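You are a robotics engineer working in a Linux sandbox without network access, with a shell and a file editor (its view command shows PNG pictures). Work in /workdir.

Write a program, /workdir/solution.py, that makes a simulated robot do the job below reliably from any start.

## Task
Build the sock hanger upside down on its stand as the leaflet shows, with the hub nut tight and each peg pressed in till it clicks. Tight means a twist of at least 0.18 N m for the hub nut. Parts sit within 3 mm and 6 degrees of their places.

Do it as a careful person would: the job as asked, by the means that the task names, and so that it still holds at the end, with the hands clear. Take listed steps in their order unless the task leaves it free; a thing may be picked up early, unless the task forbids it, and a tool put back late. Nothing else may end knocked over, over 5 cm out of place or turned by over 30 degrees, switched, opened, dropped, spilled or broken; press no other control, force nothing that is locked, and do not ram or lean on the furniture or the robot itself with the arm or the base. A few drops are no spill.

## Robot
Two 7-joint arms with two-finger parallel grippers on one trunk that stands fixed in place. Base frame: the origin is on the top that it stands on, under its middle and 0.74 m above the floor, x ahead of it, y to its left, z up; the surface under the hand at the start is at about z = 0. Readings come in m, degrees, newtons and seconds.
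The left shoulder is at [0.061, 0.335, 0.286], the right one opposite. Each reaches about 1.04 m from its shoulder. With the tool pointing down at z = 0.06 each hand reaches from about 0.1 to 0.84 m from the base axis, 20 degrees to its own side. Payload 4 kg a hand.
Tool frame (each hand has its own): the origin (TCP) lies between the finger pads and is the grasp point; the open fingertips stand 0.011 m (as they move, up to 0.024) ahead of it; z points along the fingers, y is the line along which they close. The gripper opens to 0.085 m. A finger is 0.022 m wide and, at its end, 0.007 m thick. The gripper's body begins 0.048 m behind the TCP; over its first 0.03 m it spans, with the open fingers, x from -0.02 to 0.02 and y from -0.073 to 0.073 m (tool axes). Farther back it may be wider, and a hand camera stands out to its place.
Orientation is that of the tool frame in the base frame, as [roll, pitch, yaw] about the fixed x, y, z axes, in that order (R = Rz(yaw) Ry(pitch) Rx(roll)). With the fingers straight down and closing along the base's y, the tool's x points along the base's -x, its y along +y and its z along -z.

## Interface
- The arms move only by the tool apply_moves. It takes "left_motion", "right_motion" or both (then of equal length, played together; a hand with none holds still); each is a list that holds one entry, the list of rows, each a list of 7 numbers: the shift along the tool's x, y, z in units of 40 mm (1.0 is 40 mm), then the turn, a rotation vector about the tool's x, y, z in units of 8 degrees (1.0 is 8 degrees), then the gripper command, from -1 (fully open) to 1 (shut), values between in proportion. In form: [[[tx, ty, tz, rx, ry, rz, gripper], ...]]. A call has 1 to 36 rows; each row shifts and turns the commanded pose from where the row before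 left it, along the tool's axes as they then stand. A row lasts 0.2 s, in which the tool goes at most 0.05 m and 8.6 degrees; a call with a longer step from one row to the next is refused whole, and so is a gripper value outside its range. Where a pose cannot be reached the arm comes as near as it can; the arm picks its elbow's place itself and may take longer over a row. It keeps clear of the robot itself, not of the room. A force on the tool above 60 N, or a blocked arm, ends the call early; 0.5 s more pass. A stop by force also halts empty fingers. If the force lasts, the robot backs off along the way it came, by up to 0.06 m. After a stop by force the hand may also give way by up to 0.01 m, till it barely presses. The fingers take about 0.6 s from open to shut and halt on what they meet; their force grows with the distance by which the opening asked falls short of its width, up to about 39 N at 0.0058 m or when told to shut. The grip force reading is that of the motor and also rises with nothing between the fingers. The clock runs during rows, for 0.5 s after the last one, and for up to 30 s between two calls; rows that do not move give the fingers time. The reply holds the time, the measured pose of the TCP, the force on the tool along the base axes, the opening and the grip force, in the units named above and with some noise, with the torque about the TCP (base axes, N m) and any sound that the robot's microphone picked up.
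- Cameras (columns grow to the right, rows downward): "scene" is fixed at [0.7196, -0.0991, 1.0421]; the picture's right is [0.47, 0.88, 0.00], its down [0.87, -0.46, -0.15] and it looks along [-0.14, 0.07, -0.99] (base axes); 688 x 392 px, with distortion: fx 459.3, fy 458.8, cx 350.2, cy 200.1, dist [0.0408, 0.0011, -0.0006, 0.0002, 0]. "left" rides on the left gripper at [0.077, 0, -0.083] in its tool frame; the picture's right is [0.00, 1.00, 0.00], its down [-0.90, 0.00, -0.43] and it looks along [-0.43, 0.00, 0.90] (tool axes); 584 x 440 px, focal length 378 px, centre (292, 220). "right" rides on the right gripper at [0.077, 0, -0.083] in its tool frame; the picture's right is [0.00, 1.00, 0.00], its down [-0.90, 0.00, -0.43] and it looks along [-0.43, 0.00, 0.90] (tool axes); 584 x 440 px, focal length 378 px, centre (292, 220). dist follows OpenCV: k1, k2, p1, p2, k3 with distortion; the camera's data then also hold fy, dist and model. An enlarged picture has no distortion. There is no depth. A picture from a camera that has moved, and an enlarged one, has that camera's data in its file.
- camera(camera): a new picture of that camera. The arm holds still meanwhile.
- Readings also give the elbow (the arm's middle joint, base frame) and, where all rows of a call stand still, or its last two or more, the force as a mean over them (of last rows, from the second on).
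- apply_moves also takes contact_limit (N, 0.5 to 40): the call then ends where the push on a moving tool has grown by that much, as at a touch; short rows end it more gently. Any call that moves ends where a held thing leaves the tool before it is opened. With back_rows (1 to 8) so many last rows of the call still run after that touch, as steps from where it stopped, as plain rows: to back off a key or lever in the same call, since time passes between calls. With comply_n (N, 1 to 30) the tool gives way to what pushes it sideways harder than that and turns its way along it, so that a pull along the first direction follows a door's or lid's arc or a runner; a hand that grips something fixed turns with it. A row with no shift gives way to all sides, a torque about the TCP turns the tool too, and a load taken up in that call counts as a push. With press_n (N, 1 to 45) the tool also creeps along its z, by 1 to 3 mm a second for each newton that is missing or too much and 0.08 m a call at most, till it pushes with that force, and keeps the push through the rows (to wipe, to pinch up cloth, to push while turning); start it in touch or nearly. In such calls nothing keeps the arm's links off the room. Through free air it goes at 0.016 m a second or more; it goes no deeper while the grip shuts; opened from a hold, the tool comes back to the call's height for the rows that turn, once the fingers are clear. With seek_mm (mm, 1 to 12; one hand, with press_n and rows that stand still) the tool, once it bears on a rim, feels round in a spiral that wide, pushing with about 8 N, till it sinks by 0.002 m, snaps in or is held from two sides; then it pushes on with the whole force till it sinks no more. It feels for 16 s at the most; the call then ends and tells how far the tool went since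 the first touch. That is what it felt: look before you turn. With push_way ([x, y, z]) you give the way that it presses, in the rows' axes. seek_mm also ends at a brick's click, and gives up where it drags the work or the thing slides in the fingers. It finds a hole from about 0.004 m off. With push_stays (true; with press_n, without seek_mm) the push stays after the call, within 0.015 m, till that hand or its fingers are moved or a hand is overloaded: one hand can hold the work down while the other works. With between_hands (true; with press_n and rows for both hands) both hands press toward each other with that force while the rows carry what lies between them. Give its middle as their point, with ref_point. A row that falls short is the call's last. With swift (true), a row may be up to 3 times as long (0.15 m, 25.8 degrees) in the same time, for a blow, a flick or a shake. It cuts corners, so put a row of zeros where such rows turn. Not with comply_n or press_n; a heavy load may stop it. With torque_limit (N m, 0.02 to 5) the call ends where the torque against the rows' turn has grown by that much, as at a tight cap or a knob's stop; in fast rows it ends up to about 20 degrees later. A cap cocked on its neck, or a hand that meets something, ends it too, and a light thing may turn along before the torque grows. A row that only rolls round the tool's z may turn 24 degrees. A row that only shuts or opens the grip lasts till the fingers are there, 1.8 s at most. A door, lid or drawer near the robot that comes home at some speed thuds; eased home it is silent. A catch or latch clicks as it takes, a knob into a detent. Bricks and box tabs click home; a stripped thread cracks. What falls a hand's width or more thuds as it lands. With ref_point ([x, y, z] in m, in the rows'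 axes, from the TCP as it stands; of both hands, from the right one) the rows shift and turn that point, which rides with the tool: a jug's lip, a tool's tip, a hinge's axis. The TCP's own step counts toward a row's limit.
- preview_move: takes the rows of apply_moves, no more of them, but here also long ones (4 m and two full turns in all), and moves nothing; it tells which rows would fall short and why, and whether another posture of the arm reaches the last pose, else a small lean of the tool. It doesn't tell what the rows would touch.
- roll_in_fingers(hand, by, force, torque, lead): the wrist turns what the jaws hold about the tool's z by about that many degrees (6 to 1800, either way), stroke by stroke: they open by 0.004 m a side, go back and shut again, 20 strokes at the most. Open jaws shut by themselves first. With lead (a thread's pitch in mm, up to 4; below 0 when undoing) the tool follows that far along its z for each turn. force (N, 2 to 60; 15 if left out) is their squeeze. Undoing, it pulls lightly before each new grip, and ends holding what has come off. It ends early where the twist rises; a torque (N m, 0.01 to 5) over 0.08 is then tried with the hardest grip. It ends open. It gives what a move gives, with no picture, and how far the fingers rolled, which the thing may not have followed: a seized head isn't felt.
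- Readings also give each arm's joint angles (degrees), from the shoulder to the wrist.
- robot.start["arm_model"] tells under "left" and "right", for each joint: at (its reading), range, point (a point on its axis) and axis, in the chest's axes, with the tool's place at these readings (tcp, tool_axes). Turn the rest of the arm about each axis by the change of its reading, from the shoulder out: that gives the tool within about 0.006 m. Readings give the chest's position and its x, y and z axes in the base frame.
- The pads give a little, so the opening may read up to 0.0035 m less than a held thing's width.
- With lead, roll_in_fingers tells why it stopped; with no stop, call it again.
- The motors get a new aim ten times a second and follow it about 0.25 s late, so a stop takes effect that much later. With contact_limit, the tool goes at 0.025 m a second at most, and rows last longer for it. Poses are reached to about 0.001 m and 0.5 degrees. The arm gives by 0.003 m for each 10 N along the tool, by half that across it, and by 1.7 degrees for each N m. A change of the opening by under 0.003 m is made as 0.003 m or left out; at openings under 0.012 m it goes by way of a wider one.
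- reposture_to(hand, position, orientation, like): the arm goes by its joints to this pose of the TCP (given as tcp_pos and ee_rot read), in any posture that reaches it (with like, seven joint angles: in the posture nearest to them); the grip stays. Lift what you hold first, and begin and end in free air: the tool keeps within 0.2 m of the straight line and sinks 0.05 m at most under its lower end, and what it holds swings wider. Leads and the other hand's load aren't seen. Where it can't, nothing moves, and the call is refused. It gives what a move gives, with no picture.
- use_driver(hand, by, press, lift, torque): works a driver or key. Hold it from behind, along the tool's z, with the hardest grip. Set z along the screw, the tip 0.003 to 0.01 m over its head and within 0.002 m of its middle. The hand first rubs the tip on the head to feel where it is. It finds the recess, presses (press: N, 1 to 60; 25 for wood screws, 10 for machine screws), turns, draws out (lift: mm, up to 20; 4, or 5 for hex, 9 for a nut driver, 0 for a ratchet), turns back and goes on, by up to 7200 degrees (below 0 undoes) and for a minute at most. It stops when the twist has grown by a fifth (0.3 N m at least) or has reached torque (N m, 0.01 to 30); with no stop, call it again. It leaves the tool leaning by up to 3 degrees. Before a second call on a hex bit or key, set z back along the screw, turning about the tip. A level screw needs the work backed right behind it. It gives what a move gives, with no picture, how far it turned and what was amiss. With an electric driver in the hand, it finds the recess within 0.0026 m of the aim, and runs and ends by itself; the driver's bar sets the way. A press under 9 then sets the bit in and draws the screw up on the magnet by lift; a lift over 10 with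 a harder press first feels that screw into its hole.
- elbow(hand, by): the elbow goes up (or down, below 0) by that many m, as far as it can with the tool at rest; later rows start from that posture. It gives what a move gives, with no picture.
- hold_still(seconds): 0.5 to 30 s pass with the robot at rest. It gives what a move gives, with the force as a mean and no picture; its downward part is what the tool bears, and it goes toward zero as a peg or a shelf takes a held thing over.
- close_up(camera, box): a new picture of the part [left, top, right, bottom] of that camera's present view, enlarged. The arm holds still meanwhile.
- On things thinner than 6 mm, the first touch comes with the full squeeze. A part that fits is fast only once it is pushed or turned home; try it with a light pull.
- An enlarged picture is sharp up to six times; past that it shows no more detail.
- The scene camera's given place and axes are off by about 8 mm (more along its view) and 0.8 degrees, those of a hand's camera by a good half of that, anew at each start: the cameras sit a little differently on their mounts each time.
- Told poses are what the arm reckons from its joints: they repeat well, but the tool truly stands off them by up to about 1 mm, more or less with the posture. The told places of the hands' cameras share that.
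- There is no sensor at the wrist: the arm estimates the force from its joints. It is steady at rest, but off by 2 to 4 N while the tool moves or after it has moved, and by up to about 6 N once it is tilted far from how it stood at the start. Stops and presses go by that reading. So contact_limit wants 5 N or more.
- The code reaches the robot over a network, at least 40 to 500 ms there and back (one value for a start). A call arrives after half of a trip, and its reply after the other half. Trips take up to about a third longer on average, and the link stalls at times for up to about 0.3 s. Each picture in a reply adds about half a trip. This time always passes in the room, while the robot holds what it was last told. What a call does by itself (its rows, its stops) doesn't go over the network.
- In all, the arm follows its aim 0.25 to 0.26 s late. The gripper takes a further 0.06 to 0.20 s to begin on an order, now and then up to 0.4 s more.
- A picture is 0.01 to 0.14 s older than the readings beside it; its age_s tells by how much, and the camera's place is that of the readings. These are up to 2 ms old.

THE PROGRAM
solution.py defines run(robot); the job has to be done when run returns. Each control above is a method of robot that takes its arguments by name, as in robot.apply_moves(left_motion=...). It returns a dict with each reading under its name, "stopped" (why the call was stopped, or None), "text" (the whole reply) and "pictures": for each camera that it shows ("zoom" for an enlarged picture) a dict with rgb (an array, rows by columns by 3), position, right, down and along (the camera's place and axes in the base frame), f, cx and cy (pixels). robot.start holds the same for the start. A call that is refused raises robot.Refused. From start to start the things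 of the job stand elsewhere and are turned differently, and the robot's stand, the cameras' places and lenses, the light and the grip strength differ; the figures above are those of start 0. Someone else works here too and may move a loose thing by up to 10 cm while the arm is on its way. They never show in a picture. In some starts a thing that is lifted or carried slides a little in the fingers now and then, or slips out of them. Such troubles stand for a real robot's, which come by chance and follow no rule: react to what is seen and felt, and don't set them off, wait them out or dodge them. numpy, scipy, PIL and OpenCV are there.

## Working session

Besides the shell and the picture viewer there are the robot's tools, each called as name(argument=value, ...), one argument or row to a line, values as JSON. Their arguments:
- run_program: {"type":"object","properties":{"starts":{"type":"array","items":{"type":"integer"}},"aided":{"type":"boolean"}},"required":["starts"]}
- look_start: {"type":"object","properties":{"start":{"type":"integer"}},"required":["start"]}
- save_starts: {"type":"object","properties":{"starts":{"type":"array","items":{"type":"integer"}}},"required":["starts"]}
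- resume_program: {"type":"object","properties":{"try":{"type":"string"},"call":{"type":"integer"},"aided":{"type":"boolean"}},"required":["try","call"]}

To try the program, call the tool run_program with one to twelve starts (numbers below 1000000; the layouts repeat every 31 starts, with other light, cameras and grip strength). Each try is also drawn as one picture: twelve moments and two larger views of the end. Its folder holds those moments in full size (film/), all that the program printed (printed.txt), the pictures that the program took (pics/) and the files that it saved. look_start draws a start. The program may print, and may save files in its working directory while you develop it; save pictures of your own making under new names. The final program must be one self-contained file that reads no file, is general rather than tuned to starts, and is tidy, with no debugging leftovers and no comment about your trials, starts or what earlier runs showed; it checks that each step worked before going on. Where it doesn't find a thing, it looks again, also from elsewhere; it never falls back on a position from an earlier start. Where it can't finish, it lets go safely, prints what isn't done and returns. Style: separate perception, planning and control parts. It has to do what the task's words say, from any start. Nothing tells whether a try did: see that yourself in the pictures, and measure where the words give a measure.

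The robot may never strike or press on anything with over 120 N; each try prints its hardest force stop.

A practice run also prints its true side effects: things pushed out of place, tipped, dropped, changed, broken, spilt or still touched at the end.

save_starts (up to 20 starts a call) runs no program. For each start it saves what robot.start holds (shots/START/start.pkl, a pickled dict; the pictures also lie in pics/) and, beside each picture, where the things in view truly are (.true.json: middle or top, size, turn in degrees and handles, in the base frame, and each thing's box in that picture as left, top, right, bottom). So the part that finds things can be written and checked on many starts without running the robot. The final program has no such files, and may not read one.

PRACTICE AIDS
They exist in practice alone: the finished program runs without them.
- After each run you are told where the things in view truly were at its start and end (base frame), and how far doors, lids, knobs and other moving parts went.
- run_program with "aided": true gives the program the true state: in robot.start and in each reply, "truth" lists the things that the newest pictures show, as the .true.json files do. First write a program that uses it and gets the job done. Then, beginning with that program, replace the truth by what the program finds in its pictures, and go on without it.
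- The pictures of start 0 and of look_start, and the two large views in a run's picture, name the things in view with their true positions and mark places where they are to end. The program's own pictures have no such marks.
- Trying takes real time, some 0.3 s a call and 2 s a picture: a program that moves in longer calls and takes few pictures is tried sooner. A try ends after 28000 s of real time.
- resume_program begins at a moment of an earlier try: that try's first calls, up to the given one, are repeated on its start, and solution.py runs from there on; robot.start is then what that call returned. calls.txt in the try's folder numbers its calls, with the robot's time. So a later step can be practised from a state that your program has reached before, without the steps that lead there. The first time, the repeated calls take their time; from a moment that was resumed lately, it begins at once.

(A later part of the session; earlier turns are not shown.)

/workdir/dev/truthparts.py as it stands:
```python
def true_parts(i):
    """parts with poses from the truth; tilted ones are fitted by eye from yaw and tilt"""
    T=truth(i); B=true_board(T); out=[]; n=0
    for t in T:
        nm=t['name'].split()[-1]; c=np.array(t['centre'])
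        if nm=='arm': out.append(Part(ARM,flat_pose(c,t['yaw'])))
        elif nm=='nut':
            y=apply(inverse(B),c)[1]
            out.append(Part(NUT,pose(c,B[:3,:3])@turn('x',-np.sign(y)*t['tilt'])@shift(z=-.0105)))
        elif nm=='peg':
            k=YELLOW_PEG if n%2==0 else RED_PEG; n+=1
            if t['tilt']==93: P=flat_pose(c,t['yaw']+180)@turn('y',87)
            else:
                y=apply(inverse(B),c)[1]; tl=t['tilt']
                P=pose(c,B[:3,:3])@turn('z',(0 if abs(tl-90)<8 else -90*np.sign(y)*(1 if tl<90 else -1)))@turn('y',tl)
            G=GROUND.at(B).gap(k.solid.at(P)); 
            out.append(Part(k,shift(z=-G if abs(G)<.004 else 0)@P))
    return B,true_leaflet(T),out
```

```bash
cd /workdir; sed -n 400,800p src/f_job.py
```

```text
            doubtful = [part for kind in (NUT, *PEG_HOLES) for part in self.candidates(kind)
                        if spacing_on_plan(part.pose, bench.hub) < 0.19
                        and all(spacing_on_plan(part.pose, place) > 12 * MM for place in passed)
                        and any(hemmed_in(Part(kind, part.level_frame() @ turn("z", end) @ kind.lies[0]), 3.5) for end in (0, 180))]
            if not doubtful:
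                return
            hand, part = self.choose(doubtful, self.hands)
            part = self.inspect(hand, part)
            if hemmed_in(part, 5.0):
                self.pick(hand, part, lambda load: 0.0)
                self.put_aside(hand)
                part = bench.loose[-1]
            passed.append(part.pose)

    # ----- Fitting -----

    def refit_hub(self, view, hidden_by=()):
        """Follows the hub. Seen close to its stop, it is taken to stand there."""
        bench = self.bench
        screens = bench.fitted_solids() + list(hidden_by)
        hub, score = max((fit_pose([view], HUB, bench.hub @ turn("z", by), (2, 2, 0.3, 0, 0, 2), NEAR, screens)
                          for by in (0, -4, 4)), key=lambda fit: fit[1] - angle(fit[0], bench.hub) / 60)
        if score < 0.25:
            raise Lost("the hub was not made out")
        bench.hub = hub
        if abs(bench.hub_slack()) < 3:
            bench.hub = fit_pose([view], HUB, hub @ turn("z", -bench.hub_slack()), (1, 1, 0.3, 0, 0, 0), FINE, screens)[0]

    def over_hub(self, hand, height):
        """The easiest upright tool pose on the hub's axis, with the jaws between the arms."""
        tools = [self.bench.hub @ tool_down((0, 0, height), yaw) for yaw in range(45, 360, 90)]
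        return min(tools, key=lambda tool: hand.reach.effort(tool, 0.5 * hand.roll))

    def turn_hub_to_its_stop(self):
        """Takes up the hub's play in its stand, so that tightening the nut will not twist it under the arms."""
        bench = self.bench
        hand = self.hand_for(bench.hub[:3, 3])
        height = 13.5 * MM + fingertip(8 * MM)
        hand.travel(shift(z=STANDOFF) @ self.over_hub(hand, height), bench.obstacles(), 30 * MM)
        self.refit_hub(hand.zoom(HUB.solid.at(bench.hub).corners))
        tool = self.over_hub(hand, height)
        hand.slide(shift(z=12 * MM) @ tool, exact=True)
        turned = hand.feel(tool) < 3 * MM and hand.shut_on(8 * MM)
        if turned:
            hand.turn_against(bench.hub_slack() + 3, 0.25)
            bench.move_hanger(bench.hub @ turn("z", -bench.hub_slack()) @ inverse(bench.hub))
        hand.set_opening(30 * MM)
        hand.slide(shift(z=STANDOFF) @ hand.aim)
        self.refit_hub(hand.zoom(HUB.solid.at(bench.hub).corners))
        if not turned or abs(bench.hub_slack()) > 4:
            raise Mishap("the hub did not turn to its stop")

    def fit_all(self, kind, indices):
        for index in indices:
            if (kind, index) not in self.bench.fitted:
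                self.persist(self.fit, kind, index, attempts=20)
                print(f"Fitted {kind.name} {kind.count - self.bench.lacking(kind)} of {kind.count}.")

    def fit(self, kind, index):
        if kind in PEG_HOLES and abs(self.bench.hanger_yaw()) > 2:
            self.straighten()
        self.seat_load(self.fetch(kind, index), index)
        self.setbacks.clear()

    def seat_load(self, hand, index):
        kind = hand.load.kind
        seat_it = {ARM: self.lay_arm, NUT: self.start_nut}.get(kind, self.press_peg)
        if not any(seat_it(hand, index, self.line_up(hand, index)) for _ in range(3)):
            raise Mishap(f"the {kind.name} does not go onto its seat")

    def seat_for(self, hand, index):
        """The seat of the held part; of a round part's seats, the one easiest for the arm."""
        kind, in_hand = hand.load.kind, hand.load.in_hand
        turns = {ARM: [0], NUT: range(0, 360, 15)}.get(kind, (0, 180))
        seats = [self.bench.seat(kind, index) @ turn("z", by) for by in turns]
        seats = [seat for seat in seats if self.has_room(hand, seat @ inverse(in_hand))]
        if not seats:
            raise Mishap(f"the {kind.name} cannot be fitted in this grip")
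        roll = 0.0 if kind is NUT else hand.roll
        return min(seats, key=lambda seat: min(hand.reach.effort(seat @ inverse(in_hand), roll), 9)
                   + angle(seat, hand.held().pose) / 900)

    def has_room(self, hand, tool):
        """Whether the fingers keep off the hanger as they press in a peg and let go of it."""
        return hand.load.kind not in PEG_HOLES or all(
            self.bench.fixed().gap(gripper(hand.load.width + more).at(tool)) > 1 * MM for more in (0, RELEASE))

    def line_up(self, hand, index):
        """Hovers over the seat and sees it and the held part in one picture. Returns the tool pose that seats it."""
        bench, kind = self.bench, hand.load.kind
        seat = self.seat_for(hand, index)
        on_seat = inverse(bench.seat(kind, index)) @ seat
        hand.travel(shift(z=HOVER[kind]) @ seat @ inverse(hand.load.in_hand), bench.obstacles())
        if kind in PEG_HOLES:
            below = apply(seat, box(-35, 35, -35, 35, 30, 30))
        else:
            below = HUB.solid.at(bench.hub).corners.reshape(-1, 3)
        view = hand.zoom(np.vstack([below, hand.held().solid().corners.reshape(-1, 3)]), 5 * MM)
        self.check_load(hand, view)
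        if kind in PEG_HOLES:
            self.refit_arms(view, [index], [hand.held().solid()])
        else:
            self.refit_hub(view, [hand.held().solid()])
        tool = bench.seat(kind, index) @ on_seat @ inverse(hand.load.in_hand)
        if not is_ready(hand.load) or not self.has_room(hand, tool):
            raise Mishap(f"the {kind.name} has slid in the fingers")
        return tool

    def refit_arms(self, view, indices, hidden_by=()):
        """Follows some of the fastened arms, and with them the whole hanger."""
        bench, places = self.bench, {}
        screens = bench.fitted_solids(but=[ARM]) + list(hidden_by)
        for index, by in itertools.product(indices, (0, -2.5, 2.5, -5, 5)):
            if index not in places:
                guess = bench.hub @ turn("z", by) @ inverse(bench.hub) @ bench.fitted[ARM, index].pose
                seen, score = fit_pose([view], ARM.shape, guess, (2, 2, 0.2, 0, 0, 1), NEAR[1:], screens)
                if score > 0.55:
                    places[index] = seen
        if 2 * len(places) < len(indices):
            raise Lost("the arms were not made out")
        bench.move_arms(places)

    def sighting(self, view, kind, seat, spread, but=None):
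        """A part as it is seen near its seat."""
        return Part(kind, *fit_pose([view], kind.shape, seat, spread, NEAR[1:], self.bench.fitted_solids([but])))

    def arm_on_pin(self, view, index):
        """Enters the arm at that pin as fitted if it lies flat on it, else as loose. Returns whether it is fitted."""
        bench = self.bench
        bench.fitted.pop((ARM, index), None)
        seat, pin = bench.seat(ARM, index), shift(x=PIN_HOLE * MM)
        for by in (0, -4, 4, -8, 8):
            arm = self.sighting(view, ARM, seat @ pin @ turn("z", by) @ inverse(pin), (2, 2, 2, 1, 2, 2))
            if (arm.score > 0.6 and distance(arm.pose @ pin, seat @ pin) < 2.5 * MM
                    and angle_between(arm.pose[:3, 2], UP) < 3):
                place = flat_pose([*arm.pose[:2, 3], seat[2, 3]], yaw_of(arm.pose[:3, 0]))
                bench.fitted[ARM, index] = Part(ARM, place)
                return True
        bench.loose.append(Part(ARM, seat, SURE))
        return False

    def lay_arm(self, hand, index, tool):
        """Lowers the held arm, at and round its place, till it sinks onto the pin. Returns whether it did."""
        seat = self.bench.seat(ARM, index)
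        for probe in ARM_PROBES_MM:
            over = pose(seat[:3, :2] @ probe * MM) @ tool
            hand.slide(shift(z=15 * MM) @ over, exact=True)
            if hand.feel(shift(z=-2 * MM) @ over, 4 * MM) < 5.5 * MM:
                break
        else:
            hand.slide(shift(z=HOVER[ARM]) @ tool)
            return False
        hand.release()
        hand.slide(shift(z=45 * MM) @ over)
        hub_top = apply(self.bench.hub, box(-36, 36, -36, 36, 0, 0))
        view = hand.zoom(np.vstack([apply(seat, ARM_BODY), hub_top]), 5 * MM)
        if not self.arm_on_pin(view, index):
            raise Mishap("the arm does not lie true on its pin")
        return True

    def view_of_hanger(self, height=0.15):
        hand = self.hand_for(self.bench.hub[:3, 3])
        hand.travel(self.over_hub(hand, height), self.bench.obstacles(), FULL_OPENING)
        return hand, hand.view()

    def grip_arm(self, place):
        """Shuts a hand on the outer half of the arm that lies at about that place. Returns the hand."""
        hand = self.hand_for(place[:3, 3])
        tool = min((place @ shift(x=38 * MM) @ ARM.grips[0] @ turn("z", flip) for flip in (0, 180)),
                   key=lambda tool: hand.reach.effort(tool, hand.roll))
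        hand.travel(shift(z=STANDOFF) @ tool, self.bench.obstacles(), ARM.width + 2 * RELEASE)
        hand.slide(shift(z=14 * MM) @ tool, exact=True)
        if hand.feel(tool) > 3.5 * MM or not hand.shut_on(ARM.width):
            hand.release()
            hand.slide(shift(z=STANDOFF) @ tool)
            raise Mishap("the fingers missed the arm")
        return hand

    def check_the_arms(self):
        """Returns whether all arms lie true. Those that lie askew on their pins are nudged into line."""
        bench = self.bench
        _, view = self.view_of_hanger()
        self.refit_hub(view)
        if not all([self.arm_on_pin(view, index) for index in range(ARM.count)]):
            return False
        if abs(bench.hub_slack()) > 1:
            self.turn_hub_to_its_stop()
            return False
        askew = [index for index in range(ARM.count) if angle(bench.fitted[ARM, index].pose, bench.seat(ARM, index)) > 1.3]
        for index in askew:
            hand = self.grip_arm(bench.seat(ARM, index))
            bench.fitted[ARM, index].pose = bench.seat(ARM, index)
            hand.release()
            hand.slide(shift(z=STANDOFF) @ hand.aim)
        return not askew

    def turn_arm_over(self, index):
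        """One hand lifts an arm off its pin; the other takes it from below and lays it back."""
        bench = self.bench
        _, view = self.view_of_hanger()
        self.refit_hub(view)
        if (ARM, index) in bench.fitted and self.arm_on_pin(view, index):
            hand = self.grip_arm(bench.fitted[ARM, index].pose)
            arm = bench.fitted.pop((ARM, index))
            hand.load = Load(ARM, inverse(hand.tool) @ arm.pose @ turn("x", 180), ARM.width)
            hand.slide(shift(z=HOVER[ARM]) @ hand.aim)
            self.hand_over(hand, self.partner(hand))
            self.seat_load(self.partner(hand), index)

    def start_nut(self, hand, index, tool):
        """Sets the nut on the stud and gives it its first turns."""
        tool = NUT_ON_STUD @ inverse(NUT_ON_HUB) @ tool
        hand.slide(shift(z=8 * MM) @ tool, exact=True)
        hand.feel(shift(z=-4 * MM) @ tool, 6 * MM)
        hand.load = None
        hand.screw(720, NUT_TORQUE)
        nut = self.nut_on_stud(hand)
        if nut is None:
            raise Mishap("the nut did not take the thread")
        self.bench.fitted[NUT, index] = nut
        return True

    def nut_on_stud(self, hand):
        """Lifts the open fingers and looks. Returns the nut if it sits square on the stud."""
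        bench = self.bench
        hand.set_opening(NUT.width + 2 * RELEASE)
        hand.slide(shift(z=30 * MM) @ hand.aim)
        bench.fitted.pop((NUT, 0), None)
        seat = bench.hub @ NUT_ON_HUB @ shift(z=3 * MM)
        nut = self.sighting(hand.zoom(NUT.solid.at(seat).corners), NUT, seat, (1.5, 1.5, 4, 2, 2, 0))
        if nut.score > SURE and spacing_on_plan(nut.pose, seat) < 3 * MM and angle_between(nut.pose[:3, 2], UP) < 4:
            bench.fitted[NUT, 0] = nut
            return nut
        bench.loose.append(Part(NUT, nut.pose, 0.8))
        return None

    def straddle_nut(self, hand):
        nut = self.bench.fitted[NUT, 0].pose
        tool = pose(nut[:3, 3] + NUT.grips[0][:3, 3], self.over_hub(hand, 0.04)[:3, :3])
        hand.travel(shift(z=STANDOFF) @ tool, self.bench.obstacles(), NUT.width + RELEASE)
        hand.slide(shift(z=18 * MM) @ tool, exact=True)
        if hand.feel(tool) > 4 * MM:
            hand.slide(shift(z=STANDOFF) @ tool)
            raise Mishap("the fingers missed the nut")

    def tighten_nut(self):
        bench = self.bench
        for _ in range(6):
            if (NUT, 0) not in bench.fitted:
                self.fit(NUT, 0)
            hand = self.hand_for(bench.hub[:3, 3])
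            self.straddle_nut(hand)
            tight = ("twist" in hand.screw(720, NUT_TORQUE) and hand.shut_on(NUT.width)
                     and hand.turn_against(25, NUT_TORQUE))
            nut = self.nut_on_stud(hand)
            if tight and nut and nut.pose[2, 3] - bench.seat(NUT, 0)[2, 3] < 3 * MM:
                self.nut_tight = True
                print("The hub nut is tight.")
                return
        raise Mishap("the nut does not come tight")

    def take_nut_off(self):
        bench = self.bench
        self.nut_tight = False
        for _ in range(8):
            if (NUT, 0) not in bench.fitted:
                return
            hand = self.hand_for(bench.hub[:3, 3])
            self.straddle_nut(hand)
            hand.screw(-1080, 3 * NUT_TORQUE)
            bench.move_hanger(bench.hub @ turn("z", HUB_PLAY - bench.hanger_yaw()) @ inverse(bench.hub))
            if hand.gap > NUT.width + 3 * MM:
                self.nut_on_stud(hand)
            elif hand.shut_on(NUT.width):
                del bench.fitted[NUT, 0]
                hand.load = Load(NUT, inverse(NUT.grips[0]), NUT.width)
                hand.slide(shift(z=STANDOFF) @ hand.aim)
                self.put_aside(hand)
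        raise Mishap("the nut does not come off")

    def straighten(self):
        """Turns the fastened hanger by its nut until the arms lie along the stand."""
        bench = self.bench
        for _ in range(4):
            hand, view = self.view_of_hanger(0.13)
            self.refit_arms(view, range(ARM.count))
            by = bench.hanger_yaw()
            if abs(by) < 1:
                return
            self.straddle_nut(hand)
            if hand.shut_on(NUT.width):
                hand.turn_against(by, 0.15)
                bench.move_hanger(bench.hub @ turn("z", -by) @ inverse(bench.hub))
            hand.release()
            hand.slide(shift(z=STANDOFF) @ hand.aim)

    def peg_height(self, hand, kind, index):
        """How far a peg stands above its seat; infinite if none is seen there."""
        seat = self.bench.seat(kind, index)
        view = hand.zoom(apply(seat, np.vstack([PEG_BODY, box(-30, 30, -30, 30, 30, 30)])))
        with suppress(Lost):
            self.refit_arms(view, [index], [kind.solid.at(seat)])
        seat = self.bench.seat(kind, index)
        peg = max((self.sighting(view, kind, shift(z=rise * MM) @ seat, (0.4, 0.4, 3, 1, 1, 6)) for rise in (0, 5, 9)),
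                  key=lambda peg: peg.score)
        return peg.pose[2, 3] - seat[2, 3] if peg.score > 0.4 else np.inf

    def find_hole(self, hand, tool, seat):
        """Touches down with the stem at and round the hole's place, and ends where it sinks deepest.

        Returns how far the peg then stands above its seat.
        """
        def touch(probe):
            over = pose(seat[:3, :2] @ probe * MM) @ tool
            hand.slide(shift(z=PEG_STEM + 7 * MM) @ over, exact=True)
            return hand.feel(shift(z=-PEG_STEM) @ over, 2 * PEG_STEM + 4 * MM) - PEG_STEM

        heights = {}
        for probe in PEG_PROBES_MM:
            heights[probe] = touch(probe)
            if min(heights.values()) < max(PEG_STEM - 0.6 * MM, max(heights.values()) - 2.5 * MM):
                break
        deepest = min(heights, key=heights.get)
        return heights[probe] if deepest == probe else touch(deepest)

    def push_on_peg(self, hand, seat):
        """Presses on the end of a standing peg with the shut fingers. Returns whether it clicked."""
        tool = frame(seat[:3, 3] + (PEG_HALF_LENGTH + fingertip(0)) * UP, -UP, hand.aim[:3, 0])
        hand.travel(shift(z=STANDOFF) @ tool, self.bench.obstacles(), 0.0)
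        clicked = hand.feel(shift(z=-3 * MM) @ tool, PEG_STEM + 6 * MM) > 1 * MM and hand.press(PEG_FORCES[-1], -UP)
        hand.slide(shift(z=STANDOFF) @ tool)
        return clicked

    def draw_peg_out(self, hand, index):
        """Lifts the held peg. Returns whether it came out; if the hanger came along, sets that down again."""
        arm, down, lift = self.bench.fitted[ARM, index], hand.aim, 10 * MM
        hand.slide(shift(z=lift) @ down)
        view = hand.zoom(arm.solid().corners)
        screens = self.bench.fitted_solids(but=[ARM]) + [hand.held().solid()]
        seen, _ = max((fit_pose([view], ARM.shape, shift(z=rise) @ arm.pose, (0.3, 1.5, 4, 1, 1, 1), FINE, screens)
                       for rise in (0, lift / 2, lift)), key=lambda fit: fit[1])
        if seen[2, 3] - arm.pose[2, 3] < 0.4 * lift:
            hand.slide(shift(z=HOVER[hand.load.kind]) @ down)
            return True
        hand.feel(down)
        return False

    def press_peg(self, hand, index, tool):
        bench, kind = self.bench, hand.load.kind
        self.link.heard_click()
        touched_at = self.find_hole(hand, tool, bench.seat(kind, index))
        clicked = any(hand.press(force, -UP) for force in PEG_FORCES)
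        if not clicked:
            sunk = min(touched_at, self.peg_height(hand, kind, index)) < 3 * MM
            if self.draw_peg_out(hand, index):
                if sunk and (YELLOW_PEG, index) not in bench.fitted:
                    raise UpsideDown(index)
                return False
        overlap = apply(inverse(hand.load.in_hand), fingertip(kind.width) * UP)[2] + PEG_HALF_LENGTH
        hand.release()
        hand.slide(shift(z=overlap + 16 * MM) @ tool)
        height = self.peg_height(hand, kind, index)
        peg = Part(kind, bench.seat(kind, index), 0.6)
        if not clicked and height == np.inf:
            bench.loose.append(peg)
            raise Mishap(f"the {kind.name} is not in its hole")
        bench.fitted[kind, index] = peg
        if not clicked or 5 * MM < height < np.inf:
            clicked = self.push_on_peg(hand, peg.pose) or clicked
        if not clicked:
            self.unclicked.append((kind, index))
        return True

    def check_the_hanger(self):
        self.straighten()
        _, view = self.view_of_hanger()
        for (kind, index), part in self.bench.fitted.items():
            if self.sighting(view, kind, part.pose, (1.5, 1.5, 1.5, 1, 1, 3), part).score < 0.3:
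                print(f"The {kind.name} {index + 1} could not be confirmed in the last picture.")


def run(robot):
    job = Job(robot)
    try:
        job.build()
    except Unfinished as reason:
        print(f"Stopped because {reason}.")
    job.let_go()
    left = job.left_to_do()
    print(f"Not done: {', '.join(left)}." if left else "The sock hanger is built.")
```

```bash
cd /workdir; cat dev/rp.py; cat dev/core.py; cat dev/build.sh; cat dev/mkresume.py; cat dev/wrap.py; cat /tmp/ed.py; ls runs | tail -30
```

```text
"""helpers to look at a recorded try"""
import core
from core import *
exec(compile(open('/workdir/dev/wrap.py').read(),'wrap','exec'),core.__dict__) if os.environ.get('WRAP') else None
def rdir(d): return glob.glob('/workdir/runs/'+d+'*')[0] if not os.path.isdir('/workdir/runs/'+d) else '/workdir/runs/'+d
def stream(path):
    with open(path,'rb') as f:
        while True:
            try: yield pickle.load(f)
            except EOFError: return
def unpack(r):
    r=dict(r); r['pictures']={c:dict(p,rgb=cv2.imdecode(p['rgb'],-1)) for c,p in r.get('pictures',{}).items()}; return r
def calls(d): return {c[0]:c for c in stream(rdir(d)+'/calls.pkl')}
def states(d): return list(stream(rdir(d)+'/states.pkl'))
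def pics(d,ns,out='/workdir/pics/m.png',cols=3,scale=.8):
    C=calls(d); ims=[]
    for n in ns:
        for c,p in unpack(C[n][3])['pictures'].items():
            im=p['rgb'][:,:,::-1].copy(); cv2.putText(im,'%d %s'%(n,c),(4,16),0,.6,(255,0,255),2); ims.append(im)
    mont(ims,out,cols,scale)
class Done(BaseException): pass
class Replay:
    """feeds the recorded replies back"""
    class Refused(Exception): pass
    def __init__(s,d,until=10**6):
        s.C=calls(d); s.start=unpack(s.C[0][3]); s.n=0; s.until=until
    def __getattr__(s,name):
        def call(**k):
            s.n+=1
            if s.n>s.until or s.n not in s.C: raise Done
            n,nm,kk,r=s.C[s.n]
            if nm!=name: print('diverged at',n,nm,name); raise Done
            if isinstance(r,str): raise s.Refused(r)
            return unpack(r)
        return call
def bench_at(d,n):
    st=[s for s in states(d) if s['n']<=n][-1]; K={k.name:k for k in KINDS}; part=lambda p:Part(K[p[0]],p[1],p[2]); b=st['bench']
    return Bench(b[0],b[1],b[2],[part(p) for p in b[3]],{(K[k[0]],k[1]):part(p) for k,p in b[4].items()}),st
def view_at(C,n,st):
    side=C[n][2]['camera']; p=list(unpack(C[n][3])['pictures'].values())[0]
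    if side=='scene': return View(p)
    m=max(k for k in C if k<=n and isinstance(C[k][3],dict) and side+'_finger_gap' in C[k][3])
    return View(p,st['hands'][side=='right'][0],min(C[m][3][side+'_finger_gap'],.085))
def f(T): return '<%.1f %.1f %.1f y%.1f t%.0f>'%(*(T[:3,3]*1000),yaw_of(T[:3,0] if abs(T[2,2])>.5 else T[:3,2]),min(angle_between(T[:3,2],UP),angle_between(T[:3,2],-UP)))
if __name__=='__main__': pics(sys.argv[1],[int(a) for a in sys.argv[2:]],cols=3 if len(sys.argv)>6 else 2)
import os; os.environ.setdefault('OMP_NUM_THREADS','1')
import glob, json, pickle, sys, time
for _f in sorted(glob.glob('/workdir/src/*.py')):
    exec(compile(open(_f).read(),_f,'exec'))
sys.path.insert(0,'/workdir/dev')
from mont import mont
np.set_printoptions(precision=3,suppress=True,linewidth=200)
def load(d): return pickle.load(open('/workdir/runs/'+d+'/log.pkl','rb'))
def shot(i): return pickle.load(open('/workdir/shots/%d/start.pkl'%i,'rb'))
def truth(i): return json.load(open('/workdir/shots/%d/pics/000_scene.true.json'%i))['things']
def true_board(T):
    t=[t for t in T if 'board' in t['name']][0]; return flat_pose(t['centre'][:2]+[0],t['yaw'])
def true_leaflet(T):
    t=[t for t in T if 'leaflet' in t['name']][0]; return flat_pose(t['centre'][:2]+[0],t['yaw'])@shift(y=-.0965)
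def img(v): return np.clip(v.tones[:,:,::-1],0,255).astype(np.uint8).copy()
def draw(v,shape,W,im=None,col=(0,255,0),hidden_by=()):
    im=img(v) if im is None else im
    for u in Sight(v,shape,hidden_by).lay_out(inverse(v.pose)@W).round().astype(int): im[u[1],u[0]]=col
    return im
def draw_solid(v,solid,im,col=(255,0,255)):
    for c in v.project(solid.corners): cv2.polylines(im,[cv2.convexHull(np.clip(c,-1e4,1e4).astype(np.int32))],True,col,1)
    return im
COL={ARM:(255,255,0),NUT:(255,255,255),YELLOW_PEG:(0,255,255),RED_PEG:(0,0,255)}
def draw_parts(v,parts,im):
    for p in parts:
        l,w=p.kind.footprint
        u=v.project(apply(p.pose,[(l/2,w/2,0),(-l/2,w/2,0),(-l/2,-w/2,0),(l/2,-w/2,0)])).round().astype(np.int32)
        cv2.polylines(im,[u],True,COL[p.kind],1); cv2.putText(im,'%d'%(p.score*100),tuple(map(int,u[0])),0,.4,(0,255,0),1)
    return im
def tool_of(r,n): return pose(r[n+'_tcp_pos'],Rotation.from_euler('xyz',r[n+'_ee_rot'],degrees=True).as_matrix())
#!/bin/bash
# dev build: source + logging wrapper + optional extra from stdin args
cd /workdir; cat src/*.py dev/wrap.py "$@" > solution.py; python -c "import ast;ast.parse(open('/workdir/solution.py').read())"
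"""python mkresume.py RUN n [body.py] -> /tmp/resume.py : resumes with the last state saved at or before call n"""
from rp import *
d,n=sys.argv[1],int(sys.argv[2]); st=[s for s in states(d) if s['n']<=n][-1]; print('state from call',st['n'])
start=dict(calls(d)[0][3]); 
start['pictures']={c:dict(p,rgb=cv2.imencode('.png',np.zeros_like(cv2.imdecode(p['rgb'],-1)))[1]) for c,p in start['pictures'].items()}
def plain(x):
    return x
st=dict(st,n=n)
open('/tmp/resume.py','w').write('RESUME=%r\n'%pickle.dumps((st,start),protocol=2)+(open(sys.argv[3]).read() if len(sys.argv)>3 else ''))


# ---------------- development wrapper ----------------
import pickle as _pk, time as _tm, traceback as _tb, io as _io
_plain_run = run
class _D: depth=0; n=0; t=0.0; out=None; job=None; states=None; hook=None
def _log(s):
    if _D.out: _D.out.write('%3d %6.1f %s%s\n'%(_D.n,_D.t,' '*_D.depth,s)); _D.out.flush()
def _fmt(x):
    if isinstance(x,np.ndarray) and x.shape==(4,4):
        return '<%.1f %.1f %.1f y%.1f t%.0f>'%(*(x[:3,3]*1000),yaw_of(x[:3,0] if abs(x[2,2])>.5 else x[:3,2]),min(angle_between(x[:3,2],UP),angle_between(x[:3,2],-UP)))
    if isinstance(x,np.ndarray): return str(np.round(x,3).tolist()) if x.size<8 else '[..]'
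    if isinstance(x,Part): return '%s%s s%.2f'%(x.kind.name,_fmt(x.pose),x.score)
    if isinstance(x,Load): return 'Load(%s %s w%.0f)'%(x.kind.name,np.round(untwist(x.in_hand)*[1e3,1e3,1e3,1,1,1],1).tolist(),x.width*1000)
    if isinstance(x,Grasp): return 'Grasp(%s o%.0f w%.0f c%.1f)'%(_fmt(x.tool),x.opening*1000,x.load.width*1000,x.cost)
    if isinstance(x,Kind): return x.name
    if isinstance(x,Hand): return x.side
    if isinstance(x,(float,np.floating)): return '%.4g'%x
    if isinstance(x,(tuple,list)): return '('+', '.join(filter(None,map(_fmt,x)))+')' if len(x)<14 else '(%d)'%len(x)
    if isinstance(x,(str,int,bool,np.bool_)) or x is None: return str(x)
    return ''
def _trace(f,name,enter=True):
    def g(*a,**k):
        if enter: _log('%s %s'%(name,_fmt(a))); _D.depth+=1
        try: r=f(*a,**k)
        except Exception as e:
            if enter: _D.depth-=1
            raise
        if enter: _D.depth-=1
        if r is not None or not enter: _log('%s -> %s'%(name,_fmt(r)))
        if _D.hook: _D.hook(name,a,k,r)
        return r
    return g
for _n in 'find_the_bench calibrate clear_the_stand turn_hub_to_its_stop fit search inspect pick approach drag put_aside hand_over line_up lay_arm check_the_arms start_nut screw nut_on_stud tighten_nut straighten press_peg find_hole push_on_peg take_stock peg_height check_the_hanger look_at park take_nut_off turn_arm_over grip_arm draw_peg_out'.split():
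    if hasattr(Job,_n): setattr(Job,_n,_trace(getattr(Job,_n),_n,_n not in('peg_height','park','look_at')) if _n not in('park','look_at') else getattr(Job,_n))
for _n in 'feel press shut_on turn_against screw wipe'.split(): setattr(Hand,_n,_trace(getattr(Hand,_n),_n,False))
def _outer(f,name):
    def g(*a,**k):
        busy=getattr(_D,'busy',False); _D.busy=True
        try: return f(*a,**k) if busy else _trace(f,name,False)(*a,**k)
        finally: _D.busy=busy
    return g
for _n in 'find_board find_leaflet calibrate find_parts locate fit_load fit_pose plan_grasp plan_drag plan_put_aside plan_handover'.split(): globals()[_n]=_outer(globals()[_n],_n)
_print=print
def print(*a): _print('[%d %.0fs]'%(_D.n,_D.t),*a); _log('PRINT '+' '.join(map(str,a)))
def _pack(r):
    r=dict(r); r['pictures']={c:dict(p,rgb=cv2.imencode('.png',p['rgb'])[1]) for c,p in r.get('pictures',{}).items()}; return r
class _Recorder:
    def __init__(s,robot,folder='.'):
        s.robot,s.start,s.Refused=robot,robot.start,robot.Refused; s.f=open(folder+'/calls.pkl','wb'); _pk.dump((0,'start',{},_pack(robot.start)),s.f)
    def __getattr__(s,name):
        def call(**k):
            _D.n+=1
            try: r=getattr(s.robot,name)(**k)
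            except s.Refused as e: _log('REFUSED %s %s'%(name,e)); _pk.dump((_D.n,name,k,str(e)),s.f); raise
            dt=r.get('t',_D.t)-_D.t; _D.t+=dt; _pk.dump((_D.n,name,k,_pack(r)),s.f); s.f.flush()
            side=k.get('hand') or ('left' if 'left_motion' in k else 'right' if 'right_motion' in k else None)
            opts=' '.join('%s=%s'%(a,_fmt(b)) for a,b in k.items() if 'motion' not in a and a!='hand')
            if side:
                T=pose(r[side+'_tcp_pos'],Rotation.from_euler('xyz',r[side+'_ee_rot'],degrees=True).as_matrix())
                extra=' '.join('%s=%s'%(a,b) for a,b in r.items() if b and not a.startswith(('left','right','chest')) and a not in('t','text','pictures','truth'))
                _log('# %s %s%s %s +%.1fs %s g%.1f F%s q%s %s'%(side[0].upper(),name.replace('apply_moves','mv'),len(k.get(side+'_motion',[[]])[0]) or '',opts,dt,_fmt(T),r[side+'_finger_gap']*1000,np.round(r[side+'_ft_force']).astype(int).tolist(),','.join('%.0f'%x for x in r[side+'_joint angles']),extra))
            else: _log('# %s %s'%(name,opts))
            return r
        return call
def _state(job):
    part=lambda p:(p.kind.name,p.pose,p.score); b=job.bench
    return dict(n=_D.n,bench=(b.board,b.leaflet,b.hub,[part(p) for p in b.loose],{(k[0].name,k[1]):part(p) for k,p in b.fitted.items()}),
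        hands=[(h.correction,h.aim,h.opening,job.boards.get(h)) for h in job.hands],tight=job.nut_tight,doubts=(job.first_arms,job.doubts))
def _restore(job,st):
    K={k.name:k for k in KINDS}; part=lambda p:Part(K[p[0]],p[1],p[2]); b=st['bench']
    job.bench=Bench(b[0],b[1],b[2],[part(p) for p in b[3]],{(K[k[0]],k[1]):part(p) for k,p in b[4].items()})
    for h,(c,a,o,bd) in zip(job.hands,st['hands']): h.correction,h.aim,h.opening=c,a,o; job.boards[h]=bd
    job.nut_tight=st['tight']
    if 'doubts' in st: job.first_arms,job.doubts=st['doubts']
_persist=Job.persist
def _persist_logged(self,step,*a,**k):
    _D.job=self
    if self.bench and _D.states and not any(h.load for h in self.hands): _pk.dump(_state(self),_D.states); _D.states.flush(); _log('STATE saved')
    return _persist(self,step,*a,**k)
Job.persist=_persist_logged
def _stream(path):
    with open(path,'rb') as f:
        while True:
            try: yield _pk.load(f)
            except EOFError: return
def _unpack(r):
    r=dict(r); r['pictures']={c:dict(p,rgb=cv2.imdecode(p['rgb'],-1)) for c,p in r.get('pictures',{}).items()}; return r
RESUME=None
def run(robot,folder='.'):
    _D.out=open(folder+'/trace.txt','w'); _D.states=open(folder+'/states.pkl','wb'); _D.n=0; _D.t=robot.start['t']; _D.depth=0
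    rec=_Recorder(robot,folder); c0=_tm.process_time()
    try:
        if RESUME:
            st,start=_pk.loads(RESUME); now=robot.start; rec.start=_unpack(start); job=Job(rec); job.link.readings.update(now); _D.n=st['n']; _restore(job,st)
            try: _rest(job)
            except Unfinished as e: print('Stopped',e)
            job.let_go()
        else: _plain_run(rec)
    except Exception: _log(_tb.format_exc()); _print(_tb.format_exc()[-900:])
    _print('calls %d, t %.0f, cpu %.0f'%(_D.n,_D.t,_tm.process_time()-c0))
def _rest(self):
    self.assemble()
import re
def sub(path, old, new, count=1):
    s = open(path).read()
    assert s.count(old) >= 1, (path, old)
    assert count != 1 or s.count(old) == 1, (path, old, s.count(old))
    open(path, 'w').write(s.replace(old, new))
B, C, D, E, F = ['/workdir/src/' + n for n in ('b_models.py', 'c_perception.py', 'd_planning.py', 'e_control.py', 'f_job.py')]
012_start2
012_start4
013_start0
014_start0
015_start1
015_start10
015_start6
015_start7
015_start8
016_start1
017_start1
018_start1
019_start0
019_start1
019_start2
019_start5
019_start6
019_start9
020_start1
fake0
fake1
fake11
fake11t
fake1t
fake3
fake5
fake5t
fake6
fake7
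fake9
```

```bash
cd /workdir; cat dev/fake.py; cat /tmp/l2.py
```

```text
"""A crude kinematic stand-in for the robot, to shake out coding errors offline."""
from core import *
exec(open('/workdir/dev/truthparts.py').read())
RGB={ARM:(50,150,140),NUT:(235,228,215),YELLOW_PEG:(225,190,60),RED_PEG:(185,60,50)}
LIGHT=unit([0.3,0.5,1.0])
def render(pic,size,items):
    w,h=size; C=pose(pic['position'],np.column_stack([pic[k] for k in('right','down','along')]))
    out=np.zeros((h,w,3),np.float32); out[:]=(190,195,175); depth=np.full((h,w),9.,np.float32)
    v=View(dict(pic,rgb=np.zeros((h,w,3),np.uint8)))
    xs,ys=np.meshgrid(np.arange(w),np.arange(h))
    K=np.array([[v.focal[0],0,v.centre[0]],[0,v.focal[1],v.centre[1]],[0,0,1]])
    n=cv2.undistortPoints(np.dstack([xs,ys]).reshape(-1,1,2).astype(np.float32),K,v.dist).reshape(h,w,2) if v.dist.any() else (np.dstack([xs,ys])-v.centre)/v.focal
    rays=(np.dstack([n,np.ones((h,w))])@C[:3,:3].T).astype(np.float32); eye=C[:3,3]
    for solid,col,bores in items:
        for cs,pl in zip(solid.corners,solid.planes):
            loc=apply(inverse(C),cs)
            if loc[:,2].max()<0.02: continue
            u=v.pixels(loc)
            if loc[:,2].min()<0.02: x0,y0,x1,y1=0,0,w,h
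            else: x0,y0=np.clip(u.min(0)-2,0,[w,h]).astype(int); x1,y1=np.clip(u.max(0)+3,0,[w,h]).astype(int)
            if x1<=x0 or y1<=y0: continue
            pl=np.unique(pl.round(7),axis=0).astype(np.float32)
            r=rays[y0:y1,x0:x1]; s=r@pl[:,:3].T; hh=(pl[:,:3]@eye+pl[:,3]).astype(np.float32)
            t=-hh/np.where(abs(s)<1e-9,1e-9,s)
            te=np.where(s<0,t,-9); k=te.argmax(2); te=te.max(2); tl=np.where(s>=0,t,9).min(2)
            m=(te<tl)&(te>0.01)&(te<depth[y0:y1,x0:x1])
            sh=(0.55+0.45*np.clip(pl[:,:3]@LIGHT,-.2,1))[k[m]]
            if bores is not None:
                P=eye+r[m]*te[m][:,None]
                sh=sh*np.where((np.linalg.norm(P[:,None]-bores,axis=2)<.00355).any(1),.3,1)
            out[y0:y1,x0:x1][m]=sh[:,None]*col; depth[y0:y1,x0:x1][m]=te[m]
    return cv2.GaussianBlur(out,(0,0),.7).clip(0,255).astype(np.uint8)
class H: pass
class Fake:
    class Refused(Exception): pass
    def __init__(s,i,trouble=None):
        s.start=shot(i); s.B,s.L,s.parts=true_parts(i); s.hub=s.B@HUB_ON_BOARD; s.t=0; s.n=0; s.h={}; s.first=True
        for p in s.parts:
            if p.kind is ARM and p.pose[2,3]<.01: p.pose=p.pose@turn('x',180*(p.pose[2,2]>0))
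        s.trouble=trouble or (lambda s:None); s.seated={}; s.pics=0; s.c0=time.process_time(); s.cpu=0
        for side in('left','right'):
            h=s.h[side]=H(); h.tool=tool_of(s.start,side); h.gap=.085; h.part=None; h.reach=Reach(s.start,side); h.q7=s.start[side+'_joint angles'][6]; h.force=np.zeros(3); h.stud=False
    def enter(s): d=time.process_time()-s.c0; s.t+=d; s.cpu+=d; s.n+=1; s.trouble(s)
    def reply(s,stopped=None,**kw):
        r=dict(t=s.t,stopped=stopped,text='',pictures={},heard=None); r.update(kw)
        for n,h in s.h.items():
            r[n+'_tcp_pos']=h.tool[:3,3].round(4).tolist(); r[n+'_ee_rot']=Rotation.from_matrix(h.tool[:3,:3]).as_euler('xyz',degrees=True).round(1).tolist()
            r[n+'_finger_gap']=h.gap; r[n+'_ft_force']=h.force.tolist(); r[n+'_wrist_torque']=[0,0,0]; r[n+'_joint angles']=[0,30,0,80,0,70,h.q7]; r[n+'_elbow']=h.reach.joints_at(h.tool)[0].tolist(); r[n+'_finger_force']=0
        s.c0=time.process_time(); return {k:r[k] for k in('stopped','text','pictures')} if r['pictures'] else r
    def items(s):
        it=[(BOARD.solid.some(slice(1)).at(s.B),(150,104,62),None),(BOARD.solid.some(slice(1,None)).at(s.B),(205,150,92),None),(HUB.solid.at(s.hub),(225,220,210),None),(EASEL.at(s.L),(220,220,205),None)]
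        it+=[(p.kind.shape.solid.at(p.pose),RGB[p.kind],apply(p.pose,[(x*MM,0,z) for z in(.006,-.006) for x in(PIN_HOLE,MIDDLE_HOLE,OUTER_HOLE)]) if p.kind is ARM else None) for p in s.parts]
        return it+[(gripper(h.gap).some(FINGERS).at(h.tool),(25,25,25),None) for h in s.h.values()]
    def pic(s,cam):
        p=dict(s.start['pictures'][cam])
        if cam!='scene':
            C=s.h[cam].tool@CAMERA_ON_TOOL; p.update(position=C[:3,3],right=C[:3,0],down=C[:3,1],along=C[:3,2])
        return p
    def camera(s,camera):
        s.enter(); p=s.pic(camera); s.t+=.4; s.pics+=1
        if camera=='scene' and s.first: s.first=False
        else: p['rgb']=render(p,p['rgb'].shape[1::-1],s.items())
        return s.reply(pictures={camera:p})
    def close_up(s,camera,box):
        s.enter(); p=s.pic(camera); k=584/(box[2]-box[0]); s.t+=.4; s.pics+=1
        p.update(f=p['f']*k,cx=(p['cx']-box[0])*k,cy=(p['cy']-box[1])*k); p.pop('fy',None)
        p['rgb']=render(p,(584,int((box[3]-box[1])*k)),s.items())
        return s.reply(pictures={'zoom':p})
    def seat_near(s,p):
        for i in range(p.kind.count):
            S=seat_on(s.hub,p.kind,i)
            if p.kind is ARM and p.pose[2,2]<0: S=S@turn('x',180)
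            if spacing_on_plan(S,p.pose)<.002 and abs(S[2,3]-p.pose[2,3])<.03 and angle_between(S[:3,2],p.pose[:3,2])<6: return S
    def limp(s,p): return p.kind in PEG_HOLES and any(q.kind is ARM and q.pose[2,2]<0 and q.solid().gap(p.solid())<.002 for q in s.seated)
    def blocked(s,h):
        p=h.part
        if p:
            S=s.seat_near(p)
            if S is not None: return p.pose[2,3]<S[2,3]+{ARM:0,NUT:.007}.get(p.kind,0 if s.limp(p) else .004)-1e-4 and p not in s.seated
            return Solid.union([GROUND.at(s.B),STAND.at(s.B)]).gap(p.solid())<-3e-4
        return Solid.union([GROUND.at(s.B)]+[q.solid() for q in s.parts]).near(h.tool[:3,3],.08).gap(gripper(h.gap).some(slice(2)).at(h.tool))<-2e-4
    def go(s,h,T):
        h.q7+=wrap(h.reach.roll(T)-h.reach.roll(h.tool))
        if h.part: h.part.pose=T@inverse(h.tool)@h.part.pose
        if h.stud or h.part in s.seated and h.part.kind is NUT:
            D=s.hub@turn('z',wrap(yaw_of(T[:3,0])-yaw_of(h.tool[:3,0])))@inverse(s.hub); s.hub=D@s.hub
            for p in s.seated:
                if p is not h.part: p.pose=D@p.pose
        h.tool=T
    def audit(s,side,h):
        o=[x for n,x in s.h.items() if n!=side][0]
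        body=gripper(h.gap).at(h.tool)
        obs={'ground':GROUND.at(s.B),'walls':Solid(WALLS).at(s.B),'easel':EASEL.at(s.L),'hand':gripper(o.gap).at(o.tool)}
        obs.update({'%s%d'%(p.kind.name,i):p.solid() for i,p in enumerate(s.parts) if p is not h.part and distance(p.pose,h.tool)<.2})
        for n,ob in obs.items():
            g=ob.gap(body)
            if g<-.0025: print('   !! call %d %s gripper hits %s by %.0f mm'%(s.n,side,n,-g*1000))
            if h.part and o.part is not h.part and ob.gap(h.part.solid())<-.003 and s.seat_near(h.part) is None: print('   !! call %d %s load hits %s'%(s.n,side,n))
        if abs(h.q7)>180: print('   !! call %d %s q7 %.0f'%(s.n,side,h.q7))
        if h.reach.strain(h.tool)>=1: print('   !! call %d %s strain'%(s.n,side))
    def settle(s,p):
        S=s.seat_near(p)
        if p in s.seated: return
        if S is not None and p.pose[2,3]-S[2,3]<.01:
            if p.kind is ARM: p.pose=S; s.seated[p]=1
            return
        lv=p.level_frame(); p.pose=flat_pose([*lv[:2,3],.04],yaw_of(lv[:3,0]))@p.kind.lies[0]@turn('x',180*(p.kind is ARM and p.pose[2,2]<0))
        for _ in range(6): p.pose=shift(z=-GROUND.at(s.B).gap(p.solid()))@p.pose
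    def grip(s,h,want):
        if want>h.gap+.001:
            p,h.part,h.stud,h.gap=h.part,None,False,want
            if p and not any(o.part is p for o in s.h.values()): s.settle(p)
        elif not h.part and not h.stud and want<h.gap-.001:
            pts=apply(h.tool,[(x,y,fingertip(h.gap)-d) for x in(-.008,0,.008) for d in(.001,.008) for y in np.linspace(-h.gap/2,h.gap/2,41)])
            ys=np.tile(np.linspace(-h.gap/2,h.gap/2,41),6)
            for p in s.parts:
                ins=p.solid().ranges(pts).min(0)<.0003
                if ins.any() and np.ptp(ys[ins])>want:
                    h.part=p; h.gap=np.ptp(ys[ins])
                    if p.kind is ARM: s.seated.pop(p,0)
                    if p.kind is not NUT and not any(o.part is p for o in s.h.values() if o is not h) and p not in s.seated:
                        d=h.tool[:3,1]@p.pose[:3,:3]; k=abs(d).argmax(); a=p.pose[:3,k]*np.sign(d[k]); c=p.pose[:3,3].copy()
                        p.pose=pose(c)@twist([0,0,0,*(unit(np.cross(a,h.tool[:3,1]))*angle_between(a,h.tool[:3,1]))])@pose(-c)@p.pose
                        h.gap={ARM:(.121,.02,.012)}.get(p.kind,(.015,.012,.067))[k]; p.pose=pose(h.tool[:3,1]*((h.tool-p.pose)[:3,3]@h.tool[:3,1]))@p.pose; return
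                    if p not in s.seated and not any(o.part is p for o in s.h.values() if o is not h): p.pose=pose(-h.tool[:3,1]*(ys[ins].min()+ys[ins].max())/2)@p.pose
                    return
            if want<.008 and distance(h.tool,s.hub@shift(z=.036))<.006: h.stud=True; h.gap=.008
            else: h.gap=want
    def apply_moves(s,left_motion=None,right_motion=None,contact_limit=None,press_n=None,torque_limit=None,push_way=None,seek_mm=None):
        s.enter(); side='left' if left_motion else 'right'; rows=(left_motion or right_motion)[0]; h=s.h[side]; s.t+=.7
        assert 1<=len(rows)<=36; json.dumps(rows)
        for r in rows:
            assert np.linalg.norm(r[:3])*.04<=.05 and np.linalg.norm(r[3:6])*8<=8.6 and -1<=r[6]<=1,r
            six=np.array(r[:6])*([.04]*3+[8]*3); T0=h.tool; s.t+=max(.2,np.linalg.norm(six[:3])/.025 if contact_limit else 0)
            s.grip(h,(1-r[6])/2*.085)
            k=int(np.linalg.norm(six[:3])/.0005)+1 if contact_limit or press_n else 1
            for j in range(1,k+1):
                if torque_limit and six[5] and (h.stud and wrap(yaw_of(s.hub[:3,0])-yaw_of(s.B[:3,0])-45,90)<-4.5 or h.part in s.seated and torque_limit>.2): return s.reply('twist')
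                before=h.tool; s.go(h,T0@twist(six*j/k))
                if press_n and not h.part:
                    for p in s.parts:
                        if p.solid().gap(gripper(0).at(before))<.001 and p not in s.seated: p.pose=pose((h.tool-before)[:3,3]*[1,1,0])@p.pose
                elif contact_limit and s.blocked(h): return s.reply('contact')
            if not press_n: s.audit(side,h)
        if press_n and h.part and s.seat_near(h.part) is not None and not s.limp(h.part):
            S=s.seat_near(h.part); s.go(h,pose((S-h.part.pose)[:3,3])@h.tool); s.seated[h.part]=1; s.t+=3
            return s.reply(heard='snap')
        return s.reply()
    def roll_in_fingers(s,hand,by,torque,lead):
        s.enter(); h=s.h[hand]; s.t+=40; nut=[p for p in s.parts if p.kind is NUT][0]; S=s.seat_near(nut); h.part=None; h.gap=.036
        if S is None: s.settle(nut); return s.reply()
        if by<0:
            D=s.hub@turn('z',4.9-wrap(yaw_of(s.hub[:3,0])-yaw_of(s.B[:3,0])-45,90))@inverse(s.hub); s.hub=D@s.hub
            for p in s.seated: p.pose=D@p.pose
            nut.pose=shift(z=.003)@nut.pose; h.tool=shift(z=.003)@h.tool
            if nut.pose[2,3]-S[2,3]>.007: del s.seated[nut]; h.part=nut; h.gap=.028
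            return s.reply()
        s.seated[nut]=1; nut.pose=shift(z=max(nut.pose[2,3]-.0025-S[2,3],0))@S
        return s.reply('the twist at the wrist rose' if distance(nut.pose,S)<1e-5 else None)
    def reposture_to(s,hand,position,orientation,like):
        s.enter(); h=s.h[hand]; s.go(h,pose(position,Rotation.from_euler('xyz',orientation,degrees=True).as_matrix())); h.q7=h.reach.roll(h.tool); s.t+=5; return s.reply()
    def elbow(s,hand,by): s.enter(); return s.reply()
    def hold_still(s,seconds): s.enter(); s.t+=seconds; return s.reply()
def trouble(seed):
    rng=np.random.default_rng(seed)
    def f(s):
        for h in s.h.values():
            if h.part and h.part not in s.seated and sum(o.part is h.part for o in s.h.values())==1:
                u=rng.random()
                if u<.02: p=h.part; h.part=None; h.gap=0; p.pose=shift(x=.01,z=.05)@p.pose; s.settle(p); print('   ** call %d dropped %s'%(s.n,p.kind.name))
                elif u<.06: h.part.pose=h.tool@shift(z=.02)@twist([rng.normal()*.003,0,.002,0,rng.normal()*8,0])@shift(z=-.02)@inverse(h.tool)@h.part.pose; print('   ** call %d slid'%s.n)
        if rng.random()<.01:
            c=[p for p in s.parts if p not in s.seated and not any(h.part is p for h in s.h.values())]
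            if c:
                p=min(c,key=lambda p:min(distance(p.pose,h.tool) for h in s.h.values()))
                for _ in range(30):
                    Q=pose(heading(rng.uniform(0,360))*rng.uniform(.03,.1))@p.pose
                    if beyond_board(Q[:3,3],s.B)<-.03 and Solid.union([STAND.at(s.B),Solid(RAILS).at(s.B)]+[q.solid() for q in s.parts if q is not p]).gap(p.kind.solid.at(Q))>.004:
                        p.pose=Q; s.settle(p); print('   ** call %d moved %s'%(s.n,p.kind.name)); break
    return f
if __name__=='__main__':
    import core; exec(compile(open('/workdir/dev/wrap.py').read(),'wrap','exec'),core.__dict__); run=core.run; print=core.print
    for a in sys.argv[1:]:
        i=int(a.rstrip('t')); F=Fake(i,trouble(i) if a.endswith('t') else None); print('==== start',a)
        os.makedirs('/workdir/runs/fake'+a,exist_ok=True); run(F,'/workdir/runs/fake'+a); print('calls',F.n,'t %.0f'%F.t,'cpu %.0f'%F.cpu,'pics',F.pics,'seated',len(F.seated))
import sys,re; sys.path.insert(0,'/workdir/dev')
from rp import *
rows=[]; ims=[]
for d in sys.argv[2:]:
    C=calls(d); cur=None
    for l in open(rdir(d)+'/trace.txt'):
        m=re.search(r'line_up \((\w+), (\d)\)',l)
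        if m: cur=int(m[2]); continue
        m=re.match(r'\s*(\d+).*fit_load -> \(Load\((\w+) peg (\[.*\]) w12\), ([\d.]+)',l)
        if 'fit_load' in l:
          if m and cur is not None:
            n=int(m[1]); k=YELLOW_PEG if m[2]=='yellow' else RED_PEG; was=eval(m[3])
            b,st=bench_at(d,n); v=view_at(C,n,st)
            G=inverse(v.tool)@shift(z=HOVER[k])@b.seat(k,cur); z=G[2,3]; depth=min((33.5,27,37.5,41.5,20,8),key=lambda q:abs(q*MM-z))
            G=shift(z=depth*MM); t0=time.time()
            L,s=fit_load(v,v.tool,Load(k,G,k.width)); u=untwist(L.in_hand)*[1e3,1e3,1e3,1,1,1]; rows.append((float(m[4]),s,*u,time.time()-t0))
            if s<.66 or abs(u[4])>4 or abs(u[1])>.8 or float(m[4])<.66:
                print(d,n,was,m[4],'->',np.round(u,1),round(s,2))
                im=draw(v,k.shape,v.tool@L.in_hand); im=cv2.resize(im[130:440,200:400],None,fx=1.2,fy=1.2); cv2.putText(im,'%s %d %.2f'%(d[9:],n,s),(4,16),0,.6,(255,0,255),2); ims.append(im)
          cur=None
rows=np.array(rows); print(len(rows),np.percentile(rows,[5,50,95],axis=0))
mont(ims[:14],sys.argv[1],7,1)
```

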